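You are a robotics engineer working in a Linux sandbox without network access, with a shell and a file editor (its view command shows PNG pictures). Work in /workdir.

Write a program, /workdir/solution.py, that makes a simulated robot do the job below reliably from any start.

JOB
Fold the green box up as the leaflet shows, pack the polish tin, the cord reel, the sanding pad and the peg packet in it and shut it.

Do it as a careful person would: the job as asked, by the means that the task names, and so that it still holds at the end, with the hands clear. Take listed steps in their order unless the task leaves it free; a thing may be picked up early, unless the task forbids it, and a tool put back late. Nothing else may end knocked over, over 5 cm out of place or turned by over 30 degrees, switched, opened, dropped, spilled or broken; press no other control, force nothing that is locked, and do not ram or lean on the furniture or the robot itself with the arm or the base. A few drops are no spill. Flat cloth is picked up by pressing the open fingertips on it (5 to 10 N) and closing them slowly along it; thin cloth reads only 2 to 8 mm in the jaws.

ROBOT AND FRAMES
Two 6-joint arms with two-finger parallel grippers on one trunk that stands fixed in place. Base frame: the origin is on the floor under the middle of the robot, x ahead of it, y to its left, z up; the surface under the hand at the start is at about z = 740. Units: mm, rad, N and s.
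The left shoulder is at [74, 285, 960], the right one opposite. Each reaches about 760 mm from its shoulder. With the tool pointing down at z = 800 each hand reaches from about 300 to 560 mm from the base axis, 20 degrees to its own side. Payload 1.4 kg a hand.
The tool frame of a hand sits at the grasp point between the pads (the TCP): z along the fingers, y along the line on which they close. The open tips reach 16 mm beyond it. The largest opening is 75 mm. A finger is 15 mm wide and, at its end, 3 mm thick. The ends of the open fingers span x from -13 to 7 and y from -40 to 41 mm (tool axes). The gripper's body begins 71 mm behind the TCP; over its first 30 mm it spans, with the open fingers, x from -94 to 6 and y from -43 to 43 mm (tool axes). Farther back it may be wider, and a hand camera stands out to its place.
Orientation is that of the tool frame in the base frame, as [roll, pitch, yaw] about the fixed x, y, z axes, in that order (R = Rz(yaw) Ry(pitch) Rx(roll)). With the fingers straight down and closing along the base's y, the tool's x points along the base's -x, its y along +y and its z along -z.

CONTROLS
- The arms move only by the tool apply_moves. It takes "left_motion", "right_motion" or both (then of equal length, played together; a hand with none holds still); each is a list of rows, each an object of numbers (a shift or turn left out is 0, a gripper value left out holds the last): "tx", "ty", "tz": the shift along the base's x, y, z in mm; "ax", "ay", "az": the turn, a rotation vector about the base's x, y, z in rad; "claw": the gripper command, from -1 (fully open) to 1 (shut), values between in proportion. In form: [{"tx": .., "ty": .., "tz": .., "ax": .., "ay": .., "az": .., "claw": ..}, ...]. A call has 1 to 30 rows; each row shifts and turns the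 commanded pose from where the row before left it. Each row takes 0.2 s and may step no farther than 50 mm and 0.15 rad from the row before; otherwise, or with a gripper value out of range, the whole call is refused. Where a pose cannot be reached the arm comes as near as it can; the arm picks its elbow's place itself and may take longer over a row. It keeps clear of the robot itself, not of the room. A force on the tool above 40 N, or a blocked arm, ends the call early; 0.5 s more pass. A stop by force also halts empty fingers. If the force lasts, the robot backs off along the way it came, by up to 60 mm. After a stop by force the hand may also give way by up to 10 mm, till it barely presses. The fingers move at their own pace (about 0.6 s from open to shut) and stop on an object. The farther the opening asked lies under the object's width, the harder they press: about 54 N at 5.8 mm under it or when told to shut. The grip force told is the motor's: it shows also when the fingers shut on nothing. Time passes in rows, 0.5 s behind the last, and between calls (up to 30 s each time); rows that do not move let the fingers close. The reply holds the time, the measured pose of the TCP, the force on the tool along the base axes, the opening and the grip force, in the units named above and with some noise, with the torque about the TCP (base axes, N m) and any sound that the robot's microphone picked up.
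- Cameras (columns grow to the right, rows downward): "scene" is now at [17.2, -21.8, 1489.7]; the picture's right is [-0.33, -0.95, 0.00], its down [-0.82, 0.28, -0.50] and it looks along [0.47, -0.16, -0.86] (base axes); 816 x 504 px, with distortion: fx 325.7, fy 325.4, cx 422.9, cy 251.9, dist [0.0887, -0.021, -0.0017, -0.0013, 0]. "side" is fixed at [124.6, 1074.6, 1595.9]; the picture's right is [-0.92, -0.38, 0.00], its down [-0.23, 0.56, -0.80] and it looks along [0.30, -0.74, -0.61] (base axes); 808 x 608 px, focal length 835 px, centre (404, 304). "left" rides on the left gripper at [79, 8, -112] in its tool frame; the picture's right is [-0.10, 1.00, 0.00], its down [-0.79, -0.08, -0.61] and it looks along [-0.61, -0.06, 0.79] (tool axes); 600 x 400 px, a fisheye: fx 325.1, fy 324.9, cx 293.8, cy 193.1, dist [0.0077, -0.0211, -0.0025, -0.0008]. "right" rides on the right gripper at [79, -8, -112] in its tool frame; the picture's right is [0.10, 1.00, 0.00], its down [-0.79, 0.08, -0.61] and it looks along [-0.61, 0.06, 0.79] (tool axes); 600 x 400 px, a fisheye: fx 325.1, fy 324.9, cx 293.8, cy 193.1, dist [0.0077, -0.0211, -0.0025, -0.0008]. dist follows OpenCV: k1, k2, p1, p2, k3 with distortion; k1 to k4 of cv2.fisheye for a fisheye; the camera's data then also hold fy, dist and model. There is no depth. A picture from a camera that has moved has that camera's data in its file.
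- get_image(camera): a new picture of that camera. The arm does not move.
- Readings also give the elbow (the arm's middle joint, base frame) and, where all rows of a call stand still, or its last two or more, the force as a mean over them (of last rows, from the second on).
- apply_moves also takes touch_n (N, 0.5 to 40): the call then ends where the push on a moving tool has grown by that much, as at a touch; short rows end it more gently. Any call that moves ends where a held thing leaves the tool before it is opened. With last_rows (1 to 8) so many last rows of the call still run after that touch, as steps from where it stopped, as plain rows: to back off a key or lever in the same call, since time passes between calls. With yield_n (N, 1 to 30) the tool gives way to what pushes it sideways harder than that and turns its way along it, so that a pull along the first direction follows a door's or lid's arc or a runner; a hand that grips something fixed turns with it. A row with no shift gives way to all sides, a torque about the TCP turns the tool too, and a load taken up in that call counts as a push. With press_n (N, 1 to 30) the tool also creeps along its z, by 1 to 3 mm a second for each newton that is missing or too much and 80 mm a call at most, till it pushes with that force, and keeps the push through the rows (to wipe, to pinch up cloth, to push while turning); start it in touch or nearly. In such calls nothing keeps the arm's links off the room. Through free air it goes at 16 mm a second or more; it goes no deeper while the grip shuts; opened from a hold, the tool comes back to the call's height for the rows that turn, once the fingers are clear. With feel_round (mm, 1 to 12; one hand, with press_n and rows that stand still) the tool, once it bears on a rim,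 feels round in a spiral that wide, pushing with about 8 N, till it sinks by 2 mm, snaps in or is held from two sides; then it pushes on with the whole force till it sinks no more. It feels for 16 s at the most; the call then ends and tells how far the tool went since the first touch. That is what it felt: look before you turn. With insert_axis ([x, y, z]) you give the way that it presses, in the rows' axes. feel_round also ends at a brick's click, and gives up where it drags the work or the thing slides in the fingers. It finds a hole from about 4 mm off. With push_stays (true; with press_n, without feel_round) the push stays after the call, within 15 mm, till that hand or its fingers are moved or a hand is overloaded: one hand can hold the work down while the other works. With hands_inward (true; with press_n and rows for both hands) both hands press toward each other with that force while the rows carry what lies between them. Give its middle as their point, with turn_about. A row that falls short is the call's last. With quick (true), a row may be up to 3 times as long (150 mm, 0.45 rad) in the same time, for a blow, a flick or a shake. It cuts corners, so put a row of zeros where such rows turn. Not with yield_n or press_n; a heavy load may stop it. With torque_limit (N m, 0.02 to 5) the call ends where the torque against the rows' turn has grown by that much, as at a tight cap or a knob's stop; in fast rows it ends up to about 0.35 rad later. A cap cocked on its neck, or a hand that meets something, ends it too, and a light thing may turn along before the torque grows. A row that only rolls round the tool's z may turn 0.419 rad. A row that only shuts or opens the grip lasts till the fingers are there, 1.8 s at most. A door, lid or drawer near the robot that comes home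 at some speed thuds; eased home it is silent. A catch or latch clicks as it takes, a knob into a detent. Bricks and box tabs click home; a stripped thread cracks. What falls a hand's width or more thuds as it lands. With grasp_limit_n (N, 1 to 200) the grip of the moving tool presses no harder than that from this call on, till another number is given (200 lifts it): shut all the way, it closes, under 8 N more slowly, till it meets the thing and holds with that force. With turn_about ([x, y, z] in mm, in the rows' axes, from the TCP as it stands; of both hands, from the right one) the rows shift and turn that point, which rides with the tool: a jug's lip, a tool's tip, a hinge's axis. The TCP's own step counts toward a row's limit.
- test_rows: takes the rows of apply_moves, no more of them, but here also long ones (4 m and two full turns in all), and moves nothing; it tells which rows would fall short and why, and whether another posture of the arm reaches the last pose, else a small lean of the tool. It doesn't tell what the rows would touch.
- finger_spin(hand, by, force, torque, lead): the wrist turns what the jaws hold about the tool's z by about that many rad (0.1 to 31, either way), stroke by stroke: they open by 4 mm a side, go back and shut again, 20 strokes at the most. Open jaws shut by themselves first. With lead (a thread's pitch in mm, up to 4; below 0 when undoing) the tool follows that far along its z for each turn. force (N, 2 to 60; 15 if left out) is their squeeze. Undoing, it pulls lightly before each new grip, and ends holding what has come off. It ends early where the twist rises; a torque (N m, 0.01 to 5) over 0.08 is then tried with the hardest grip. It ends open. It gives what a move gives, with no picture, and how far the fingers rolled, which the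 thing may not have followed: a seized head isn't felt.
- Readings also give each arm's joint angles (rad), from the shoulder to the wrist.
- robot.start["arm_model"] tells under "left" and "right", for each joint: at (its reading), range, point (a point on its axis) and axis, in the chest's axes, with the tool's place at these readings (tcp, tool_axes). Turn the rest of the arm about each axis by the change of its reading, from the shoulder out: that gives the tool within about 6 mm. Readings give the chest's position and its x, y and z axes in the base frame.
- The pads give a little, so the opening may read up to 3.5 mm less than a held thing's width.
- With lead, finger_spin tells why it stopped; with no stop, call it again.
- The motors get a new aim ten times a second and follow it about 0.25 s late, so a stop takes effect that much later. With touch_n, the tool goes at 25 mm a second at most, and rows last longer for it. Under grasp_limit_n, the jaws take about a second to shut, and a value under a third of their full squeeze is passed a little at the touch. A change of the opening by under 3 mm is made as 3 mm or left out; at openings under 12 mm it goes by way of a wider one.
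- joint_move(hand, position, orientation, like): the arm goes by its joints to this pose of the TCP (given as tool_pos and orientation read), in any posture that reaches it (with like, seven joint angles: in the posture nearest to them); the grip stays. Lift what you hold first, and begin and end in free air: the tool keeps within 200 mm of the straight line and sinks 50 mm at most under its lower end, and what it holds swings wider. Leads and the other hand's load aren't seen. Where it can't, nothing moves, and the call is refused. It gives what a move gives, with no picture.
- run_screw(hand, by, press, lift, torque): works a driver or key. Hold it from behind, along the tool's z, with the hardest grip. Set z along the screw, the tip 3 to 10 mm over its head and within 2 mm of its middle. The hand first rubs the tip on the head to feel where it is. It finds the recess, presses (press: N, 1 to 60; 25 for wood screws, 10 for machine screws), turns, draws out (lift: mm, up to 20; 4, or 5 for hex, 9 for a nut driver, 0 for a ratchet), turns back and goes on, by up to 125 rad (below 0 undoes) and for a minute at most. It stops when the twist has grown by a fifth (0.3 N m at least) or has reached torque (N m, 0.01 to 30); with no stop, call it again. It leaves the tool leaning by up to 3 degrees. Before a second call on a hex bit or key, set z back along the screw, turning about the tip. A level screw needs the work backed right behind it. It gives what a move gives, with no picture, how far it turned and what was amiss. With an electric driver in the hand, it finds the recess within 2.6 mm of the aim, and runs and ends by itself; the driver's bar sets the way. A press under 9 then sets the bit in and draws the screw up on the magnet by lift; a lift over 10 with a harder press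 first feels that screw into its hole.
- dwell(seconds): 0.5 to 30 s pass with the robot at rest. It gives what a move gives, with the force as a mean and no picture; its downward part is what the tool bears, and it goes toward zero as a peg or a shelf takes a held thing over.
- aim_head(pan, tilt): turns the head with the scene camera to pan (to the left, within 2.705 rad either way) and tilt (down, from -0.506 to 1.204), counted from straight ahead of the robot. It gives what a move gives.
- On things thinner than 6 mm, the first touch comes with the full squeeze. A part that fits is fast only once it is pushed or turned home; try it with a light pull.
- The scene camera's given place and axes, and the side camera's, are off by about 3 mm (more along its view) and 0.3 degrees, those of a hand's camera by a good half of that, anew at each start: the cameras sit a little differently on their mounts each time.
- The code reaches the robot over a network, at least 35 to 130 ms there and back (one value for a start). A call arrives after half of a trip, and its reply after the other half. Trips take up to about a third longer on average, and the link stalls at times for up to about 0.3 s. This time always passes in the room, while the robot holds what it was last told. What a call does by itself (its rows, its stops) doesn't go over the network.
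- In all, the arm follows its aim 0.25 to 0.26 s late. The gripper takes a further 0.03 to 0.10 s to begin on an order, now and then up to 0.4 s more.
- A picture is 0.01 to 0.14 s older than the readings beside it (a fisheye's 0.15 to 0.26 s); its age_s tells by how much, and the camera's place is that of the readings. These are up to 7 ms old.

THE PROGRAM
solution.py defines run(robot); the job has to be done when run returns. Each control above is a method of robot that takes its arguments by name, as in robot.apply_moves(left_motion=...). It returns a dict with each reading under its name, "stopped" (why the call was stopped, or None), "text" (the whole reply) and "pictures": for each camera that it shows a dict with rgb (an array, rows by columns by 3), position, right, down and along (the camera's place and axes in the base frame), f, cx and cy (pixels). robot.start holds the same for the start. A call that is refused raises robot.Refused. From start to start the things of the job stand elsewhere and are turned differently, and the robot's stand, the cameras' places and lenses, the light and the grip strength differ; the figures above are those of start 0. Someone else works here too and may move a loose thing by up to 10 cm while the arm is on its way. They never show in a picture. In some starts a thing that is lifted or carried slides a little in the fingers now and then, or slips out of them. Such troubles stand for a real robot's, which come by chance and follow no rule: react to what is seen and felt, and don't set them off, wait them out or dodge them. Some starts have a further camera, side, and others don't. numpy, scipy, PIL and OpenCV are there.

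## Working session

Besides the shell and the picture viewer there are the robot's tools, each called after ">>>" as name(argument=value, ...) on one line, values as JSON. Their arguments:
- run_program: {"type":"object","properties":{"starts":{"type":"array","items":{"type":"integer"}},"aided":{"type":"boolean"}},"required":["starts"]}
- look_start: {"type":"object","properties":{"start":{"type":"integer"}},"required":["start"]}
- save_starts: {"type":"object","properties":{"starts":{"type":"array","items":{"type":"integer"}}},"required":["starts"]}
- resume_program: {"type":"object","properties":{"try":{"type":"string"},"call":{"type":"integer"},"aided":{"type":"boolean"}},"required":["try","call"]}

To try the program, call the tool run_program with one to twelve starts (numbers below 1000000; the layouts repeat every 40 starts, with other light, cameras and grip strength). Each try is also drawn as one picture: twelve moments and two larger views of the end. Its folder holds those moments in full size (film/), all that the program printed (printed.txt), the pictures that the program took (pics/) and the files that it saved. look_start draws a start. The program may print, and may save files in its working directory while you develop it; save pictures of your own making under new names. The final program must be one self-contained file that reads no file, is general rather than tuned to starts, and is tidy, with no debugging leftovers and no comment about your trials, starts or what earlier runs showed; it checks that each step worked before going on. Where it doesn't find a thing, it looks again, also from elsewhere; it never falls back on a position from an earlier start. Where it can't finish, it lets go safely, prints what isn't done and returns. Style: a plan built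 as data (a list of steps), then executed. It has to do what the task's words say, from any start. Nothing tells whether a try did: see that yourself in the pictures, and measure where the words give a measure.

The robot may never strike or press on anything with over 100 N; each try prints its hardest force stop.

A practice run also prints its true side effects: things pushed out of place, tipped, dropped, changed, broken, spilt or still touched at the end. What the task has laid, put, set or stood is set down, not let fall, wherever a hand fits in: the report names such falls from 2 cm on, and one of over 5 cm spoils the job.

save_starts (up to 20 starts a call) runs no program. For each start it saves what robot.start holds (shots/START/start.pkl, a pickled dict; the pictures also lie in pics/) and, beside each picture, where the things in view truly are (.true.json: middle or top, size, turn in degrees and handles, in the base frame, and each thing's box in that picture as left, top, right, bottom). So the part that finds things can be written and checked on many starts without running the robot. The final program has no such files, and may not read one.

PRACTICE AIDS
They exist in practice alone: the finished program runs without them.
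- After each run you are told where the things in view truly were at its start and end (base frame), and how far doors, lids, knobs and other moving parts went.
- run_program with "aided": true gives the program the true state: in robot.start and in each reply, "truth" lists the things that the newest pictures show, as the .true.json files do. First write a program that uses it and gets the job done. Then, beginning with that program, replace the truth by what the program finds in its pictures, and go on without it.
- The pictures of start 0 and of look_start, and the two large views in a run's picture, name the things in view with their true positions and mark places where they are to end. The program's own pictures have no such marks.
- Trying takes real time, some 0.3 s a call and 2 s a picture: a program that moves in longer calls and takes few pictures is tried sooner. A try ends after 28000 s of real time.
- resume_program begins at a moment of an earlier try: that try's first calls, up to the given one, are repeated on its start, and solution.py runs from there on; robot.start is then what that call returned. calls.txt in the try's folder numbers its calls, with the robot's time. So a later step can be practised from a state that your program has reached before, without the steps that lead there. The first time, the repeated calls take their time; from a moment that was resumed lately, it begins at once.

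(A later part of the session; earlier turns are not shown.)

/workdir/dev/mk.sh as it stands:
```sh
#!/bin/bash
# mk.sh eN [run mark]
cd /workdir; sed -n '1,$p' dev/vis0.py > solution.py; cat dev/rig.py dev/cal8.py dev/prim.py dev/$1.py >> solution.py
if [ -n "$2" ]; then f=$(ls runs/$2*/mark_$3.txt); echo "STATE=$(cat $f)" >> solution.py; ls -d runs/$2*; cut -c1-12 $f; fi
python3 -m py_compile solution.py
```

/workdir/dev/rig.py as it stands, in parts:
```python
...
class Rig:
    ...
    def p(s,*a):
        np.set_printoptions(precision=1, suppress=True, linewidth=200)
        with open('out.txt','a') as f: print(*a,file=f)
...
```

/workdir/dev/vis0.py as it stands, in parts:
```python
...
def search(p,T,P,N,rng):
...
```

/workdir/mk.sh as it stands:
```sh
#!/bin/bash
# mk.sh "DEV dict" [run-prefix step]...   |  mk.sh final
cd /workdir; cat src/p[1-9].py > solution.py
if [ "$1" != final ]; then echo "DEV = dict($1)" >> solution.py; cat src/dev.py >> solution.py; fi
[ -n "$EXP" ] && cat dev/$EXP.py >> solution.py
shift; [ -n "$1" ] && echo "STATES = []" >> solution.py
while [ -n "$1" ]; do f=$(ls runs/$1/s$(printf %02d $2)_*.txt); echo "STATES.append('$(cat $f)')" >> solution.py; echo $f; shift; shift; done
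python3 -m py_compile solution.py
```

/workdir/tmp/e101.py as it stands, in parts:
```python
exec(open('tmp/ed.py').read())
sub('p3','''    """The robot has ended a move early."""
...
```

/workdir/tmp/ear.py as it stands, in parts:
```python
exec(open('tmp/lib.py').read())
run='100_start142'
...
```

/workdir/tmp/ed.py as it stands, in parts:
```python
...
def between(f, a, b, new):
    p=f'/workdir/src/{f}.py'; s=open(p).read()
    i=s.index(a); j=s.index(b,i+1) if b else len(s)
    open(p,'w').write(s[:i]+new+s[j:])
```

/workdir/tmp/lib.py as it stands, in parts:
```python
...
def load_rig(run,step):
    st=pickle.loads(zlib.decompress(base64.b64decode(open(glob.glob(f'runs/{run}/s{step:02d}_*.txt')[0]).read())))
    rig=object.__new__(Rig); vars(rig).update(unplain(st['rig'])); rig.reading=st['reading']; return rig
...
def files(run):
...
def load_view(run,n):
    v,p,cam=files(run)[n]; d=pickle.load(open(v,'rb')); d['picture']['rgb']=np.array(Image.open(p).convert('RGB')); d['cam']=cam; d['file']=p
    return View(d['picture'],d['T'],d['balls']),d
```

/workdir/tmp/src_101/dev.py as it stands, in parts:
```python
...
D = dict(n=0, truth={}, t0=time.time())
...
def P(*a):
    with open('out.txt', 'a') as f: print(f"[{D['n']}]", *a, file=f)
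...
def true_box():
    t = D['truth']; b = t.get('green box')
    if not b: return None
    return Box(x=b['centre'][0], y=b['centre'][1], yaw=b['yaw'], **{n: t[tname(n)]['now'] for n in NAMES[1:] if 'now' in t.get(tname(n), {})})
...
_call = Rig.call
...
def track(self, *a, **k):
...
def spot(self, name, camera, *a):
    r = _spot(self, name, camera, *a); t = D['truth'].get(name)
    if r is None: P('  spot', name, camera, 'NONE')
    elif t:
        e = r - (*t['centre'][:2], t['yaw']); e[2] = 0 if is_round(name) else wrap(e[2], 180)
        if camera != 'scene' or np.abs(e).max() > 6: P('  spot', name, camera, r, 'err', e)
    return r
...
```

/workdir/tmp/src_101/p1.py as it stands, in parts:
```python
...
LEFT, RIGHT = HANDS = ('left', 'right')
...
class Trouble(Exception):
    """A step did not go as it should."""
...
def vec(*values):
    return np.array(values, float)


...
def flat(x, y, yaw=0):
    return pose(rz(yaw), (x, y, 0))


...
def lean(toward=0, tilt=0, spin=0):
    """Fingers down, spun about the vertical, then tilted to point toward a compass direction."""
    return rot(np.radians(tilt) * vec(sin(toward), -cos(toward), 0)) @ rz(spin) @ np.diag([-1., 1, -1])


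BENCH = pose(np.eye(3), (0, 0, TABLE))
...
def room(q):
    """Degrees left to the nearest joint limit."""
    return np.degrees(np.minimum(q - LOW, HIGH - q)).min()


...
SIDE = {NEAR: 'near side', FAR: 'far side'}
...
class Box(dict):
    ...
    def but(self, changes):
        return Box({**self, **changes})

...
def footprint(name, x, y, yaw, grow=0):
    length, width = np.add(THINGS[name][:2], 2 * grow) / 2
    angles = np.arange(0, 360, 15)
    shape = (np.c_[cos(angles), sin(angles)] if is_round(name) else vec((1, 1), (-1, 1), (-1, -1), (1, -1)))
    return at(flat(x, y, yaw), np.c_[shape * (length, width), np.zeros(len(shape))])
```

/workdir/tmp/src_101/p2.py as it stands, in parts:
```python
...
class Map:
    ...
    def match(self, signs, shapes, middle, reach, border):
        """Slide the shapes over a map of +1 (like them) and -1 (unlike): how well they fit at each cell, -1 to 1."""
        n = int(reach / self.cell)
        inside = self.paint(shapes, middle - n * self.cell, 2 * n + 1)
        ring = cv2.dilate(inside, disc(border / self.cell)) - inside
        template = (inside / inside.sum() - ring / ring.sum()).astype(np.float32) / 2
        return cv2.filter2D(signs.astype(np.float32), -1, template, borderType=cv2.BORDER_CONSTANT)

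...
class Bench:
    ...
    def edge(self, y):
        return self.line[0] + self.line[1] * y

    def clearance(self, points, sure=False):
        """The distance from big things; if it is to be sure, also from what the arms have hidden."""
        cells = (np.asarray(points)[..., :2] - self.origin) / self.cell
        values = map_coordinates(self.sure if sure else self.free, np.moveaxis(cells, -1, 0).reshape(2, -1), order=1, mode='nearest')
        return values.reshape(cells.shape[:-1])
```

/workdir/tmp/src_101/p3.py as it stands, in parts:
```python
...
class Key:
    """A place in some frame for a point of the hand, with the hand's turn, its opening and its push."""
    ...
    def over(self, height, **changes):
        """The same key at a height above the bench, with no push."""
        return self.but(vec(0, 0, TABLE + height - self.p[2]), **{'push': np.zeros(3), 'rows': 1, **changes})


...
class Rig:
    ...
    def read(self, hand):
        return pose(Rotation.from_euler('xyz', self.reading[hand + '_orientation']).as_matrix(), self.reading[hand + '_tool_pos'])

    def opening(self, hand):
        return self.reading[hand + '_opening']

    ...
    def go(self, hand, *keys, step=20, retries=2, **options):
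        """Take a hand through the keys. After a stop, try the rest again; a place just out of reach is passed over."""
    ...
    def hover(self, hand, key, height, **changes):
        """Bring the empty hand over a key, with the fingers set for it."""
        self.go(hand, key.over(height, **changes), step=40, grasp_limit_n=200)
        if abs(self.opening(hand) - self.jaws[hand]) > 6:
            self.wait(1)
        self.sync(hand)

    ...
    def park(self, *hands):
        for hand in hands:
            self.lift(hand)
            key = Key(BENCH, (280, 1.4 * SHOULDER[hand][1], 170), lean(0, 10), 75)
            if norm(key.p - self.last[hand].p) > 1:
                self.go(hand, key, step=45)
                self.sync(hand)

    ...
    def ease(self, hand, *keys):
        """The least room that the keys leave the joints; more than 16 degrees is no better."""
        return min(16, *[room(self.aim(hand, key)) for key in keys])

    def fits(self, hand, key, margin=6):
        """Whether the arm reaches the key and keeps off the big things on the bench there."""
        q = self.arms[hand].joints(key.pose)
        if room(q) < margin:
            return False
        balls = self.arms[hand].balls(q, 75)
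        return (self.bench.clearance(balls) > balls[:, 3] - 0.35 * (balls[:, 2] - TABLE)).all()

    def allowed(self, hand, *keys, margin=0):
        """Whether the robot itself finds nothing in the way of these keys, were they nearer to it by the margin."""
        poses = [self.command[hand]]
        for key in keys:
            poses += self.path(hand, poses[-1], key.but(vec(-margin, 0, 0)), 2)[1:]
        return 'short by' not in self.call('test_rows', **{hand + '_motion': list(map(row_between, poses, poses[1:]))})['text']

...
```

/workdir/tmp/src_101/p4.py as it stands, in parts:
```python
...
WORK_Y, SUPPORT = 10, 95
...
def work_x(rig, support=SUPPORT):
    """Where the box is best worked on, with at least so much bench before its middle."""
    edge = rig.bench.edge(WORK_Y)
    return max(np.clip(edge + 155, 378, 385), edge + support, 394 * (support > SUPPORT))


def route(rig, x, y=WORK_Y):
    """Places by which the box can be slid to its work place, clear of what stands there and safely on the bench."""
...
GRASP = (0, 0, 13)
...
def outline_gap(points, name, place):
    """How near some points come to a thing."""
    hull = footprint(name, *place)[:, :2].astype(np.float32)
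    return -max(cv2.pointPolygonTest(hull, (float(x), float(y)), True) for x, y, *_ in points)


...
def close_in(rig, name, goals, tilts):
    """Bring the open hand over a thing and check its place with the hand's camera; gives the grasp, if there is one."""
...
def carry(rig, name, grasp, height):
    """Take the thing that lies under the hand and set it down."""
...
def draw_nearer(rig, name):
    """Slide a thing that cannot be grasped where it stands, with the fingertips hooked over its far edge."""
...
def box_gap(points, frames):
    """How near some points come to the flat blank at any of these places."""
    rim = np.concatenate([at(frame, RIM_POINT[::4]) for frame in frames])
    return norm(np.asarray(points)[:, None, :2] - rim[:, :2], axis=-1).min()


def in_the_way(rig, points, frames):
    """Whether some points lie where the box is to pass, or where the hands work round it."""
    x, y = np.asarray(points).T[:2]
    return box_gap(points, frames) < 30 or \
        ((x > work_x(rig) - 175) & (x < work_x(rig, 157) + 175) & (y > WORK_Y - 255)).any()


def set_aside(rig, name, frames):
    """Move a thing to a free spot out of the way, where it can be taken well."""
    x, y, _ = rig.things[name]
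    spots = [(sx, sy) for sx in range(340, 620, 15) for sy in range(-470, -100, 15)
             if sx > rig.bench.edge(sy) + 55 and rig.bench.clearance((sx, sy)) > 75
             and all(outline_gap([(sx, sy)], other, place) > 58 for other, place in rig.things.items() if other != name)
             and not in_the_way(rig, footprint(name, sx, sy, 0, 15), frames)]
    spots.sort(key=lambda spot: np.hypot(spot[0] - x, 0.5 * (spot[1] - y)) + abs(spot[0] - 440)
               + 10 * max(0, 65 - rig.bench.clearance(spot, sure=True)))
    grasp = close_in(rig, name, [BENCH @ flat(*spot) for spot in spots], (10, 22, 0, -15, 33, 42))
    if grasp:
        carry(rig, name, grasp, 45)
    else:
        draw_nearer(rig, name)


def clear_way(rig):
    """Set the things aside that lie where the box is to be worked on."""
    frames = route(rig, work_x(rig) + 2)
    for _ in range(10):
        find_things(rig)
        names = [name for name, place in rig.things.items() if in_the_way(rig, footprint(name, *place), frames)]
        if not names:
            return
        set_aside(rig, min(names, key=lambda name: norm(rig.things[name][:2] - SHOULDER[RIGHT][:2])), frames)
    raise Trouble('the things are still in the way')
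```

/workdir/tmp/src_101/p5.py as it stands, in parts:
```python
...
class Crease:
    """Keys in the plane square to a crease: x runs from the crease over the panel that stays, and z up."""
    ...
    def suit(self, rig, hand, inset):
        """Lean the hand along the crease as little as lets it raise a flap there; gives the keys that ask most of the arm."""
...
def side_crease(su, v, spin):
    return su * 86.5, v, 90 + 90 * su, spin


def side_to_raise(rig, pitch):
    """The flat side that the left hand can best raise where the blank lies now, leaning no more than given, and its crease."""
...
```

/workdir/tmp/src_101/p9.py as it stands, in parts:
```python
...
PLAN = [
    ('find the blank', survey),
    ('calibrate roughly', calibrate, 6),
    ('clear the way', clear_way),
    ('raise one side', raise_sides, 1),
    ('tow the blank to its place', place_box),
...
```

```bash
cd /workdir; cat > tmp/pr.py <<'E'
import sys,re
for run in sys.argv[1:]:
    out=open(f'runs/{run}/out.txt').read().split('\n'); mv=[l for l in open(f'runs/{run}/moves.txt').read().split('\n') if l]
    cur=None
    for i,l in enumerate(out):
        m=re.match(r'\[(\d+)\] (.*)',l)
        if not m: continue
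        if m[2].startswith('==='): cur=int(m[2].split()[1])
        if 'pinch_up' in l and cur in (3,6):
            n=int(m[1]); ls=[x for x in mv if n<int(x[1:x.index(']')])<=n+9 and 'push [0 0 0]' not in x]
            print(run[9:],cur,re.search(r'at \S+',out[i-1])[0], re.search(r'err \S+',out[i-1])[0], m[2].split()[2], ' || '.join(re.sub(r'.*at (\[.*?\]) miss (\[.*?\]) ang (\[.*?\]).* o ([\d.]+).*',r'\1 m\2 a\3 \4',x) for x in ls[:2]), [re.findall(r'[nf]s=\d+',x) for x in out[i+1:i+4]])
E
python3 tmp/pr.py 101_start15{1,2,3,4,6,8,9} 101_start1{65,85,87,88} | cut -c1-230; ls runs | grep -E "start(32|72|112|152)$"; ls /workdir; ls /workdir/runs | head -5
```

```text
151 3 at 394,138,6 err 0.4,1.1,0.7 far [66 40 3] m[-1.3 0.4 0.5] a[1.2 -0.5 -0.2] 74.6 || [66 40 3] m[-4.7 -0.4 -2.8] a[0.2 -1.7 0.6] 74.7 [['fs=8'], [], ['fs=19']]
151 6 at 409,7,-1 err 1.2,1.6,0.4 near [-66 40 3] m[4.7 -2.0 2.2] a[0.3 1.3 -0.0] 73.3 || [-66 40 3] m[4.7 -1.6 -2.9] a[-0.0 0.9 -0.6] 74.6 [['ns=7'], [], ['ns=19']]
152 3 at 475,267,-4 err 2.0,1.4,0.2 near [-66 40 3] m[8.8 -1.3 4.0] a[0.1 1.7 -0.2] 74.4 || [-66 40 3] m[10.4 -2.5 -1.2] a[0.7 2.5 -0.7] 74.4 [[], [], []]
152 3 at 459,271,-4 err 1.7,1.4,-0.2 near [-66 40 3] m[7.7 -2.2 4.6] a[0.7 1.2 0.2] 74.7 || [-66 40 3] m[9.1 -3.2 -0.9] a[1.0 1.6 -0.6] 74.7 [[], [], []]
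152 3 at 443,276,-5 err 0.4,0.6,0.3 near [-66 40 3] m[8.5 0.7 3.4] a[0.9 1.6 -0.5] 74.4 || [-66 40 3] m[12.0 -1.2 -0.9] a[0.7 2.9 -0.6] 74.7 [[], [], []]
152 3 at 428,279,-5 err 0.9,1.2,-0.2 near [-66 40 3] m[6.5 0.9 3.5] a[0.7 1.5 -0.4] 74.4 || [-66 40 3] m[8.0 -0.7 -1.2] a[0.4 2.1 -0.9] 74.7 [[], [], []]
152 3 at 411,283,-6 err 0.6,1.3,0.4 near [-66 40 3] m[2.7 1.3 3.4] a[1.1 1.0 0.3] 75.0 || [-66 40 3] m[3.3 -0.4 -0.9] a[0.9 1.7 -0.6] 74.7 [[], [], []]
152 3 at 393,288,-6 err 1.9,0.3,-0.3 near [-66 -40 3] m[6.8 -1.3 2.3] a[-0.2 1.6 0.4] 74.7 || [-66 -40 3] m[11.3 0.6 -1.7] a[-0.4 2.8 0.4] 74.7 [[], [], []]
152 3 at 378,287,-8 err 1.7,0.8,-0.2 near [-66 40 3] m[4.9 -0.4 2.9] a[-0.1 1.6 0.2] 74.1 || [-66 40 3] m[6.4 -0.3 -1.5] a[0.0 1.9 0.2] 74.7 [[], [], []]
153 3 at 513,72,27 err -2.3,-2.7,-0.6 near [-67 40 3] m[4.1 2.4 0.6] a[-0.6 1.4 0.0] 74.5 || [-67 40 3] m[7.0 2.2 -4.8] a[-0.5 1.5 0.1] 74.8 [['ns=0'], ['ns=1'], ['ns=14']]
153 6 at 392,13,1 err -1.4,-2.0,-0.5 far [67 40 3] m[-1.1 0.2 -0.9] a[1.0 -0.5 -0.3] 73.0 || [67 40 3] m[-3.5 -0.9 -4.6] a[0.1 -0.2 0.3] 74.5 [[], [], ['fs=14']]
154 3 at 386,184,-8 err 3.8,1.1,-0.0 near [-66 40 3] m[3.4 -1.8 1.2] a[0.4 1.2 -0.2] 74.5 || [-66 40 3] m[5.3 -2.2 -2.1] a[0.6 1.7 -0.8] 74.8 [[], [], ['ns=14']]
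154 6 at 382,12,1 err 3.5,0.2,0.2 far [67 40 3] m[-0.8 -0.0 0.9] a[1.1 -0.6 -0.4] 74.5 || [67 40 3] m[-5.3 0.3 -3.0] a[0.2 -1.3 0.5] 74.8 [['fs=9'], ['fs=65'], []]
156 3 at 410,110,-28 err 6.1,-0.7,0.1 near [-67 40 3] m[4.7 -1.0 1.0] a[1.5 1.1 -0.3] 74.5 || [-67 40 3] m[3.8 -1.8 -2.9] a[0.6 1.1 -0.8] 74.5 [[], [], ['ns=16']]
156 6 at 383,13,1 err 7.4,-1.6,0.2 far [66 40 3] m[-1.0 -0.6 -0.6] a[0.9 -0.6 -0.2] 74.9 || [66 40 3] m[-4.0 -0.1 -3.3] a[0.3 -1.5 0.5] 74.9 [[], [], ['fs=14']]
158 3 at 412,75,2 err -2.6,-1.2,-0.3 near [-66 40 3] m[4.6 -0.6 1.6] a[0.5 1.0 -0.2] 74.7 || [-66 40 3] m[8.7 -2.7 -2.9] a[0.6 2.0 -0.2] 74.7 [['ns=14'], ['ns=64'], []]
158 6 at 397,14,2 err -2.0,-1.6,-0.1 far [66 40 3] m[-0.3 -2.0 0.9] a[1.1 -0.5 -0.3] 74.7 || [66 40 3] m[-4.5 -1.4 -3.4] a[-0.3 -1.2 0.6] 74.7 [['fs=14'], ['fs=65'], []]
159 3 at 402,172,-5 err -8.2,1.7,-0.2 near [-66 40 3] m[8.2 0.1 0.5] a[-0.0 2.0 0.2] 74.5 || [-66 40 3] m[5.0 -1.5 -5.7] a[0.7 1.4 -0.3] 74.6 [['ns=2'], ['ns=2'], ['ns=16']]
159 6 at 394,10,2 err -1.7,1.4,-0.0 far [66 40 3] m[1.0 0.9 0.4] a[0.8 -0.3 -0.2] 73.4 || [66 40 3] m[2.8 -1.7 -4.8] a[0.8 -0.6 0.5] 74.3 [[], ['fs=1'], ['fs=14']]
165 3 at 301,270,-10 err -4.1,-0.5,0.1 far [66 40 3] m[-2.7 -1.3 0.7] a[-0.1 -0.5 0.6] 74.6 || [66 40 3] m[-6.7 -3.1 -3.3] a[0.3 -1.6 0.5] 74.6 [[], ['fs=3'], ['fs=14']]
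165 6 at 394,9,0 err -4.7,-0.9,0.1 near [-66 40 3] m[3.5 0.7 2.4] a[-0.4 1.2 -0.1] 74.6 || [-66 40 3] m[6.6 -1.3 -1.7] a[0.1 1.5 -0.2] 74.9 [['ns=3'], ['ns=5'], ['ns=16']]
185 3 at 522,272,-172 err 1.3,1.4,0.4 far [66 -40 3] m[-6.7 -0.3 4.9] a[0.3 -1.2 -0.4] 74.5 || [66 -40 3] m[-10.8 2.1 -1.3] a[-0.7 -2.2 -0.2] 74.7 [['fs=6'], [], ['fs=18']]
185 6 at 456,6,-1 err 2.3,1.1,0.1 near [-66 40 3] m[7.9 -0.2 3.9] a[-0.1 1.6 -0.3] 74.5 || [-66 40 3] m[9.5 -1.8 -1.6] a[0.6 1.8 -0.2] 74.4 [['ns=15'], ['ns=64'], []]
187 3 at 488,97,-153 err 1.5,5.6,0.2 near [-66 -40 3] m[2.3 1.2 -0.4] a[-0.9 0.9 -0.4] 74.5 || [-66 -40 3] m[5.1 -1.1 -4.5] a[0.0 1.5 0.4] 74.8 [['ns=8'], ['ns=9'], ['ns=18']]
187 6 at 391,6,0 err 1.6,5.3,0.3 far [66 40 3] m[-3.5 -2.2 1.0] a[1.0 -0.9 -0.1] 73.4 || [66 40 3] m[-5.9 -2.4 -3.0] a[-0.2 -1.2 0.7] 74.2 [['fs=7'], ['fs=8'], ['fs=18']]
188 3 at 501,172,3 err 6.7,-1.6,-0.1 near [-66 0 3] m[4.2 -3.6 1.8] a[0.4 1.7 1.6] 74.5 || [-66 0 3] m[4.1 -1.9 -3.0] a[-0.4 1.7 1.0] 74.7 [['ns=6'], [], ['ns=19']]
188 6 at 417,79,0 err 5.4,-1.6,-0.3 far [66 40 3] m[-0.1 -1.2 2.2] a[1.1 -0.4 -0.5] 74.5 || [66 40 3] m[-5.2 0.2 -0.0] a[0.0 -1.6 0.6] 74.8 [['fs=4'], [], ['fs=16']]
101_start152
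__pycache__
dev
lg.sh
mk.sh
mv.sh
pics
runs
shots
sm.sh
solution.py
src
start0
tmp
003_start8
004_start48
004_start8
005_start8
006_start8
```

```bash
cd /workdir; cut -c1-160 runs/101_start175/out.txt | head -70; grep -h END runs/101_*/out.txt; ls runs/101_start175 | grep -v pkl | head -20; ls runs/101_start175/film | head -20
```

```text
[0] === 0 find the blank t=0 real=0
[6]   edge (np.float64(304.0), np.float64(1.3877787807814457e-17)) at 478,325,21 err 3.3,2.6,-0.1 
[6] === 1 calibrate roughly t=7 real=12
[8]   track  at 478,325,21 err 3.3,2.5,-0.1  sh=0.99
[36]   track  at 478,325,21 err -0.6,2.2,-0.0  sh=0.99
[36]   TROUBLE too few views of the blank
[41]   track  at 478,325,21 err -0.4,2.2,-0.0  sh=0.99
[42]   track  at 478,325,21 err -0.5,2.2,-0.0  sh=0.99
[64]   track  at 478,325,21 err -0.5,2.1,0.0  sh=0.99
[64]   TROUBLE too few views of the blank
[69]   track  at 478,325,21 err -0.5,2.1,0.0  sh=0.99
[70]   track  at 478,325,21 err -0.5,2.1,0.0  sh=0.99
[96]   track  at 478,325,21 err -0.5,1.6,0.1  sh=0.99
[96]   cal 24 [0.0 2.9 3.2 -1.2 4.0 5.3 4.6 -3.3 10.5 -1.2 -4.9 -0.3 0.8 -0.6 -1.6] [-1.1 1.7 0.5 2.5 0.4 5.7 4.3 1.8 -2.6 0.9 -1.8 0.0 -1.3 0.6 -0.1] [-2.9 0.9
[96] === 2 clear the way t=115 real=220
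[101]   spot sanding pad right [376.0 -166.0 42.0] err [-2.0 -4.0 -3.0]
[101]   carry sanding pad 45
[113]   spot cord reel right [478.0 -4.0 0.0] err [-4.0 -1.0 0.0]
[113]   carry cord reel 45
[124]   spot peg packet right [532.0 -98.0 93.0] err [-3.0 1.0 0.0]
[124]   carry peg packet 45
[132]   draw_nearer polish tin
[138]   draw_nearer polish tin
[144]   draw_nearer polish tin
[150]   spot sanding pad scene [428.0 -288.0 0.0] err [1.0 -2.0 -11.0]
[150]   draw_nearer polish tin
[156]   draw_nearer polish tin
[162]   spot sanding pad scene [428.0 -288.0 3.0] err [1.0 -2.0 -8.0]
[162]   draw_nearer polish tin
[168]   spot sanding pad scene [428.0 -288.0 3.0] err [1.0 -2.0 -8.0]
[168]   draw_nearer polish tin
[168]   TROUBLE the polish tin is out of reach
[173]   track  at 478,325,21 err -0.5,1.6,0.0  sh=0.99
[174]   spot sanding pad scene [428.0 -288.0 3.0] err [1.0 -2.0 -8.0]
[174]   draw_nearer polish tin
[174]   TROUBLE the polish tin is out of reach
[178]   track  at 478,325,21 err -0.5,1.7,0.1  sh=0.99
[179]   draw_nearer polish tin
[179]   TROUBLE the polish tin is out of reach
[182]   track  at 478,325,21 err -0.5,1.7,0.0  sh=0.99
[183]   spot sanding pad scene [428.0 -288.0 3.0] err [1.0 -2.0 -8.0]
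[183]   draw_nearer polish tin
[183]   TROUBLE the polish tin is out of reach
[186]   track  at 478,325,21 err -0.5,1.6,0.0  sh=0.99
[187]   spot sanding pad scene [428.0 -288.0 0.0] err [1.0 -2.0 -11.0]
[187]   draw_nearer polish tin
[187]   TROUBLE the polish tin is out of reach
[190]   track  at 478,325,21 err -0.5,1.6,0.1  sh=0.99
[191]   spot sanding pad scene [428.0 -288.0 3.0] err [1.0 -2.0 -8.0]
[191]   draw_nearer polish tin
[191]   TROUBLE the polish tin is out of reach
[195]   track  at 478,325,21 err -0.4,1.6,0.0  sh=0.99
[196]   draw_nearer polish tin
[196]   TROUBLE the polish tin is out of reach
[196] FAILED clear the way the polish tin is out of reach
[803] END t=1438 real=2487
[777] END t=1395 real=2447
[749] END t=1332 real=2470
[817] END t=1410 real=2597
[800] END t=1418 real=2614
[791] END t=1456 real=2502
[820] END t=1472 real=2655
[772] END t=1384 real=2418
[824] END t=1475 real=2554
[863] END t=1600 real=2649
calls.txt
film
film.png
moves.txt
out.txt
pics
printed.txt
s00_0.txt
s01_6.txt
s02_96.txt
solution.py
00_0s.png
01_20s.png
02_59s.png
03_82s.png
04_119s.png
05_171s.png
06_215s.png
07_278s.png
08_291s.png
09_298s.png
10_309s.png
11_316s.png
```

```bash
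cd /workdir; grep -n "class Bench" -A62 src/p2.py; grep -n "^THINGS" -A6 src/p*.py; grep -n "def footprint" -A10 src/p*.py; cut -c1-160 runs/100_start135/out.txt | head -40
```

```text
300:class Bench:
301-    """The bench's near edge, and how far each spot on it is from the big things that stand there."""
302-
303-    def __init__(self, views, bench, box):
304-        top, other = (Map(view, (60, 900), (-700, 800), 0, 4) for view in views)
305-        self.origin, self.cell = top.origin, top.cell
306-        light, red, yellow = np.where(top.shown, tints(top, bench), tints(other, bench))
307-        bare = ramp(np.hypot(red, yellow), 0.075, 0.035) * ramp(light, -0.6, -0.35)
308-        seen = (top.shown | other.shown) & (cv2.dilate(top.paint(map(top.cast, box.outlines())), disc(3)) == 0)
309-        x, y = top.points[..., 0], top.points[..., 1]
310-
311-        def band(line, low, high):
312-            beyond = x - line[0] - line[1] * y
313-            return seen & (np.abs(y) < 420) & (beyond > low) & (beyond <= high)
314-
315-        line = max(product(np.arange(100, box['x'] - 40, 4), np.arange(-.06, .07, .02)),
316-                   key=lambda line: bare[band(line, 0, 40)].sum() - 2 * bare[band(line, -24, 0)].sum())
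317-        # The bench's front face shows as a darker strip before the edge itself.
318-        levels = vec(*[np.median(light[band(line, d - 2, d + 2)]) for d in range(0, 40, 4)])
319-        self.line = line[0] + 4 * np.argmax(levels > levels[-1] - 0.06), line[1]
320-        on_bench = x > self.edge(y) + 12
321-        self.free = self.distances(on_bench & seen & (bare < 0.4))
322-        self.sure = self.distances(on_bench & (seen & (bare < 0.4) | ~top.shown & ~other.shown))
323-
324-    def distances(self, taken):
325-        """How far each cell is from the big patches among those taken."""
326-        taken = cv2.morphologyEx(cv2.morphologyEx(taken.astype(np.uint8), cv2.MORPH_CLOSE, disc(1)), cv2.MORPH_OPEN, disc(2))
327-        fixed = cv2.morphologyEx(taken, cv2.MORPH_OPEN, disc(11))
328-        for _ in range(14):
329-            fixed = cv2.dilate(fixed, disc(1)) & taken
330-        outside, inside = (np.minimum(cv2.distanceTransform(mask, cv2.DIST_L2, 3), 200) for mask in (1 - fixed, fixed))
331-        return (outside - inside) * self.cell
332-
333-    def edge(self, y):
334-        return self.line[0] + self.line[1] * y
335-
336-    def clearance(self, points, sure=False):
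337-        """The distance from big things; if it is to be sure, also from what the arms have hidden."""
338-        cells = (np.asarray(points)[..., :2] - self.origin) / self.cell
339-        values = map_coordinates(self.sure if sure else self.free, np.moveaxis(cells, -1, 0).reshape(2, -1), order=1, mode='nearest')
340-        return values.reshape(cells.shape[:-1])
src/p1.py:274:THINGS = {'peg packet': (70, 36, 21), 'sanding pad': (66, 42, 20), 'polish tin': (51, 51, 20), 'cord reel': (48, 48, 22)}
src/p1.py-275-
src/p1.py-276-
src/p1.py-277-def is_round(name):
src/p1.py-278-    return THINGS[name][0] == THINGS[name][1]
src/p1.py-279-
src/p1.py-280-
src/p1.py:281:def footprint(name, x, y, yaw, grow=0):
src/p1.py-282-    length, width = np.add(THINGS[name][:2], 2 * grow) / 2
src/p1.py-283-    angles = np.arange(0, 360, 15)
src/p1.py-284-    shape = (np.c_[cos(angles), sin(angles)] if is_round(name) else vec((1, 1), (-1, 1), (-1, -1), (1, -1)))
src/p1.py-285-    return at(flat(x, y, yaw), np.c_[shape * (length, width), np.zeros(len(shape))])
src/p1.py-286-
[0] === 0 find the blank t=0 real=0
[6]   edge (np.float64(296.0), np.float64(1.3877787807814457e-17)) at 478,325,21 err 0.3,3.3,0.1 
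[6] === 1 calibrate roughly t=7 real=11
[8]   track  at 478,325,21 err 0.3,3.3,0.0  sh=0.97
[36]   track  at 478,325,21 err -1.3,4.6,0.1  sh=0.98
[36]   TROUBLE too few views of the blank
[41]   track  at 478,325,21 err -1.4,4.7,0.1  sh=0.98
[42]   track  at 478,325,21 err -1.3,4.6,0.1  sh=0.97
[68]   track  at 478,325,21 err -1.2,4.5,0.1  sh=0.98
[68]   TROUBLE too few views of the blank
[72]   track  at 478,325,21 err -1.1,4.5,0.1  sh=0.98
[73]   track  at 478,325,21 err -1.1,4.5,0.1  sh=0.98
[102]   track  at 478,325,21 err -1.2,4.5,0.1  sh=0.98
[102]   cal 26 [0.3 4.0 1.9 -0.6 4.2 3.9 3.8 -1.6 9.3 -0.6 -5.3 -0.4 0.7 0.4 -3.2] [-1.9 -0.5 3.9 0.1 3.9 5.6 2.5 0.3 1.9 -3.4 -3.1 -0.4 -1.0 1.0 0.8] [-2.1 0.5
[102] === 2 clear the way t=131 real=221
[107]   spot sanding pad right [376.0 -160.0 42.0] err [-2.0 2.0 -3.0]
[107]   carry sanding pad 45
[118]   spot cord reel right [482.0 -2.0 0.0] err [0.0 2.0 0.0]
[118]   carry cord reel 45
[130]   spot peg packet right [534.0 -96.0 93.0] err [-1.0 4.0 0.0]
[130]   carry peg packet 45
[141]   spot polish tin right [586.0 -258.0 0.0] err [5.0 1.0 0.0]
[141]   carry polish tin 45
[149] === 3 raise one side t=222 real=343
[153]   track l at 478,325,21 err -2.4,4.9,-0.0  sh=0.76
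[153]   pinch_up left 48 20
[185]   track l at 476,328,20 err -3.1,4.5,0.5 ns=64 sh=0.95
[185] === 4 tow the blank to its place t=293 real=451
[185]   tow
[195]   track  at 401,6,1 err -0.5,4.1,0.3  sh=0.98
[195] === 5 calibrate t=322 real=496
[196]   track  at 401,6,1 err -0.5,4.1,0.3  sh=0.98
[261]   track  at 401,6,1 err -1.2,4.4,0.3  sh=0.98
[261]   cal 45 [0.3 4.6 1.4 -0.4 4.0 4.0 3.4 -1.1 8.6 -0.2 -5.5 -0.5 0.8 0.5 -3.7] [-1.5 2.5 1.7 0.9 3.6 5.7 3.0 1.2 4.4 -1.5 -4.0 -0.3 -1.5 0.8 -0.2] [-1.9 -0.
[261] === 6 raise the other side t=388 real=614
[261]   tow
[270]   track  at 394,8,0 err -1.5,4.3,0.3  sh=0.98
[274]   track l at 394,8,0 err -2.3,2.9,0.1  sh=0.81
[274]   pinch_up left 48 20
[307]   track l at 385,11,-1 err -1.9,3.4,0.3 fs=65 sh=0.94
```

```bash
cd /workdir; cat > tmp/t175.py <<'E'
exec(open('tmp/lib.py').read())
import cv2
rig=load_rig('101_start175',2)
frames=route(rig, work_x(rig)+2)
print('work_x',work_x(rig),work_x(rig,157),[f[:2,3].round() for f in frames[::3]])
fs=files('101_start175')
for n in fs:
    if 126<=n<=134 and fs[n][2]=='scene':
        v,d=load_view('101_start175',n); print(n,{k:(np.round(t['centre'][:2]),round(t['yaw'])) for k,t in d['truth'].items() if t}); things={k:vec(*t['centre'][:2],t['yaw']) for k,t in d['truth'].items() if t}; break
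rig.things=things
name='polish tin'
for sy in range(-530,-100,15):
    s=''
    for sx in range(280,680,15):
        c='.'
        if not sx>rig.bench.edge(sy)+55: c='e'
        elif not rig.bench.clearance((sx,sy))>75: c='c' if rig.bench.clearance((sx,sy))>50 else 'C'
        elif in_the_way(rig,footprint(name,sx,sy,0,15),frames): c='w'
        elif not all(outline_gap([(sx, sy)], other, place) > 58 for other, place in rig.things.items() if other != name): c='t'
        else:
            key=lambda tilt:Key(BENCH @ flat(sx,sy),(0,0,7),lean(0,tilt),tip=GRASP)
            c='o' if any(rig.fits(RIGHT,key(t)) and rig.fits(RIGHT,key(t).over(85)) for t in (10,22,0,-15,33,42)) else 'r'
        s+=c
    print(sy,s)
E
python3 tmp/t175.py
```

```text
work_x 399.0 461.0 [array([478.0, 327.0]), array([457.0, 247.0]), array([437.0, 186.0]), array([432.0, 110.0]), array([412.0, 35.0])]
132 {'peg packet': (array([534.0, -336.0]), 180), 'sanding pad': (array([437.0, -292.0]), -177), 'polish tin': (array([581.0, -258.0]), -8), 'cord reel': (array([406.0, -381.0]), -95)}
-530 eeeeeecCCCCCCCCCCCCCCCCCCCC
-515 eeeeeecCCCCCCCCCCCCCCCCCCCC
-500 eeeeeecCCCCCCCCCCCCCCCCCCCC
-485 eeeeeecCCCCCCCCCCCCCCCCCCCC
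-470 eeeeeecCCCCCCCCCCCCCCCCCCCC
-455 eeeeeecCCCCCCCCCCCCCCCCCCCC
-440 eeeeeeccCCCCCCCCCCCCCCCCCCc
-425 eeeeeetccCCCCCCCCCCCCCCCCcc
-410 eeeeeettccCCCCCCCCCCCCCCcco
-395 eeeeeettccCCCCCCCCCCCCCccco
-380 eeeeeetttccCCCCCCCCCCcccooo
-365 eeeeeetttcccCCCCccccccttooo
-350 eeeeeetttttcccccccccttttooo
-335 eeeeeetttttttcttttttttttooo
-320 eeeeeettttttttttttttttttooo
-305 eeeeeettttttttttttttttttooo
-290 eeeeeetttttttttttttttttoooo
-275 eeeeeewwwwwwwwwwwwwwwwwwwwo
-260 eeeeeewwwwwwwwwwwwwwwwwwwww
-245 eeeeeewwwwwwwwwwwwwwwwwwwww
-230 eeeeeewwwwwwwwwwwwwwwwwwwww
-215 eeeeeewwwwwwwwwwwwwwwwwwwww
-200 eeeeeewwwwwwwwwwwwwwwwwwwww
-185 eeeeeewwwwwwwwwwwwwwwwwwwww
-170 eeeeeewwwwwwwwwwwwwwwwwwwww
-155 eeeeeewwwwwwwwwwwwwwwwwwwww
-140 eeeeeewwwwwwwwwwwwwwwwwwwww
-125 eeeeeewwwwwwwwwwwwwwwwwwwww
-110 eeeeeewwwwwwwwwwwwwwwwwwwww
```

View /workdir/runs/101_start175/film/06_215s.png

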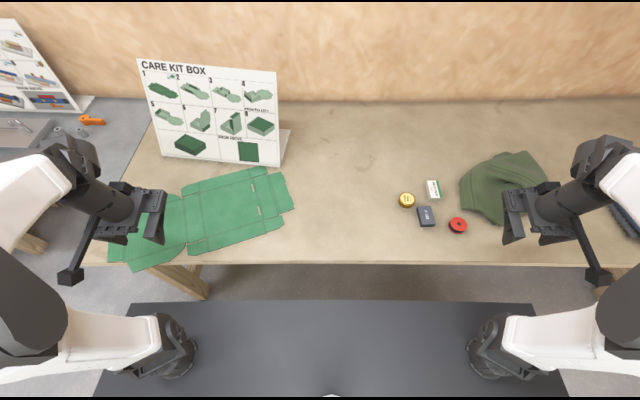

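```bash
cd /workdir; cat > tmp/e1.py <<'E'
exec(open('tmp/ed.py').read())
between('p4','def in_the_way(','def clear_way(','''def in_the_way(rig, points, frames):
    """Whether some points lie where the box is to pass, or where the hands work round it; each retry asks for less room."""
    (x, y), slack = np.asarray(points).T[:2], 8 * rig.retry
    return box_gap(points, frames) < 30 - slack / 3 or \\
        ((x > work_x(rig) - 175) & (x < work_x(rig, 157) + 175 - slack) & (y > WORK_Y - 255 + slack)).any()


def set_aside(rig, name, frames):
    """Move a thing to a free spot out of the way, where it can be taken well."""
    def crowding(spot):
        return max(0, 2 * (rig.bench.edge(spot[1]) + 55 - spot[0]), 75 - rig.bench.clearance(spot),
                   *[1.5 * (58 - outline_gap([spot], other, place)) for other, place in rig.things.items() if other != name])

    x, y, _ = rig.things[name]
    spots = [spot for spot in product(range(340, 620, 15), range(-470, -100, 15))
             if crowding(spot) < 18 and not in_the_way(rig, footprint(name, *spot, 0, 15), frames)]
    if not spots:
        raise Trouble(f'there is no room for the {name}')
    spots.sort(key=lambda spot: np.hypot(spot[0] - x, 0.5 * (spot[1] - y)) + abs(spot[0] - 440)
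               + 10 * max(0, 65 - rig.bench.clearance(spot, sure=True)) + 30 * crowding(spot))
    grasp = close_in(rig, name, [BENCH @ flat(*spot) for spot in spots], (10, 22, 0, -15, 33, 42))
    if grasp:
        carry(rig, name, grasp, 45)
    else:
        draw_nearer(rig, name)


''')
E
python3 tmp/e1.py; cat tmp/ed.py; cat > dev/exp152.py <<'E'

def peek(rig):
    D['n'] += 1; p = _call(rig, 'get_image', camera='scene')
    for t in p.get('truth') or []: D['truth'][t['name'].replace('green box ', '')] = t
    return true_box()
def experiment(rig):
    rig.park(RIGHT)
    su0, place = side_to_raise(rig, 22)
    P('  choice', su0, place)
    v0, spin0 = place[1], place[3]
    hand, inset, wide = LEFT, 20, 75
    for su, v, spin, dip, toe, squeeze, load, inset in [(su0, v0, spin0, -2.8, 7, 16, 19, 20), (su0, v0, spin0, -2.8, 7, 12, 19, 20), (su0, v0, spin0, -2.8, 7, 21, 19, 20), (su0, v0, spin0, -2.8, 13, 16, 19, 20), (su0, v0, spin0, -2.8, -7, 16, 19, 20),
                          (su0, v0, spin0, -5, 7, 16, 19, 20), (su0, v0, spin0, -0.5, 7, 16, 19, 20), (su0, v0, spin0, -2.8, 2, 16, 19, 20), (-su0, v0, spin0, -2.8, 7, 16, 19, 20), (su0, -v0, -spin0, -2.8, 7, 16, 19, 20)]:
        crease = Crease(rig.box, *side_crease(su, v, spin)); keys = crease.suit(rig, LEFT, inset)
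        if rig.ease(LEFT, *keys) < 2 or not rig.allowed(LEFT, *keys): P('  skip', su, v, spin); continue
        def key(roll, opening, press, side=0, x=inset, **more): return crease.key((x, 3), -roll, opening, push=(side, -press), toe=toe, **more)
        try:
            rig.hover(hand, key(dip, wide, 0), 75)
            low = key(dip, wide, 0, rows=2)
            rig.go(hand, low.over(40), low.over(8), low, key(dip, wide, load, rows=4), retries=0)
            rolls = [key(roll, wide - 10 - 0.15 * roll, load - roll / 9, rows=2, grip=True) for roll in (*np.linspace(0.5, 25, 4)[1:], 25)]
            out = []
            for part in ([key(dip, wide - 3, load, 3, rows=3, grip=True), key(0.5, wide - 9, load, 3, rows=6, grip=True)], rolls[:1], rolls[1:]):
                rig.go(hand, *part, grasp_limit_n=squeeze, retries=0); t = peek(rig); out.append(f"{rig.opening(hand):.0f}/{t[SIDE[su]]:.1f}/{t['x']:.0f}")
            rig.go(hand, rolls[-1].but(grip=False, opening=wide, rows=1), key(25, wide, 6, rows=2), retries=0)
        except Stopped as e: out.append('STOP')
        loose = rig.last[hand].but(grip=False, opening=wide, push=vec(0, 0, -5), rows=3)
        rig.go(hand, loose, loose.over(25, rows=2), key(0, wide, 0).over(100), key(0, wide, 0).over(100, rows=3), grasp_limit_n=200)
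        rig.track(hand)
        P('  EXP', su, v, spin, 'pitch', crease.pitch, 'dip', dip, 'toe', toe, 'sq', squeeze, *out, 'set', round(true_box()[SIDE[su]], 1))
PLAN[3] = ('experiment', experiment)
E
EXP=exp152 ./mk.sh "save=1,tries=3,last=3,trace=('carry','draw_nearer')"
```

```text
def sub(f, a, b, n=1):
    p=f'/workdir/src/{f}.py'; s=open(p).read()
    assert s.count(a)>=1, ('missing', f, a[:60])
    assert n==0 or s.count(a)==n, ('count', s.count(a), a[:60])
    open(p,'w').write(s.replace(a,b))
def between(f, a, b, new):
    p=f'/workdir/src/{f}.py'; s=open(p).read()
    i=s.index(a); j=s.index(b,i+1) if b else len(s)
    open(p,'w').write(s[:i]+new+s[j:])
```

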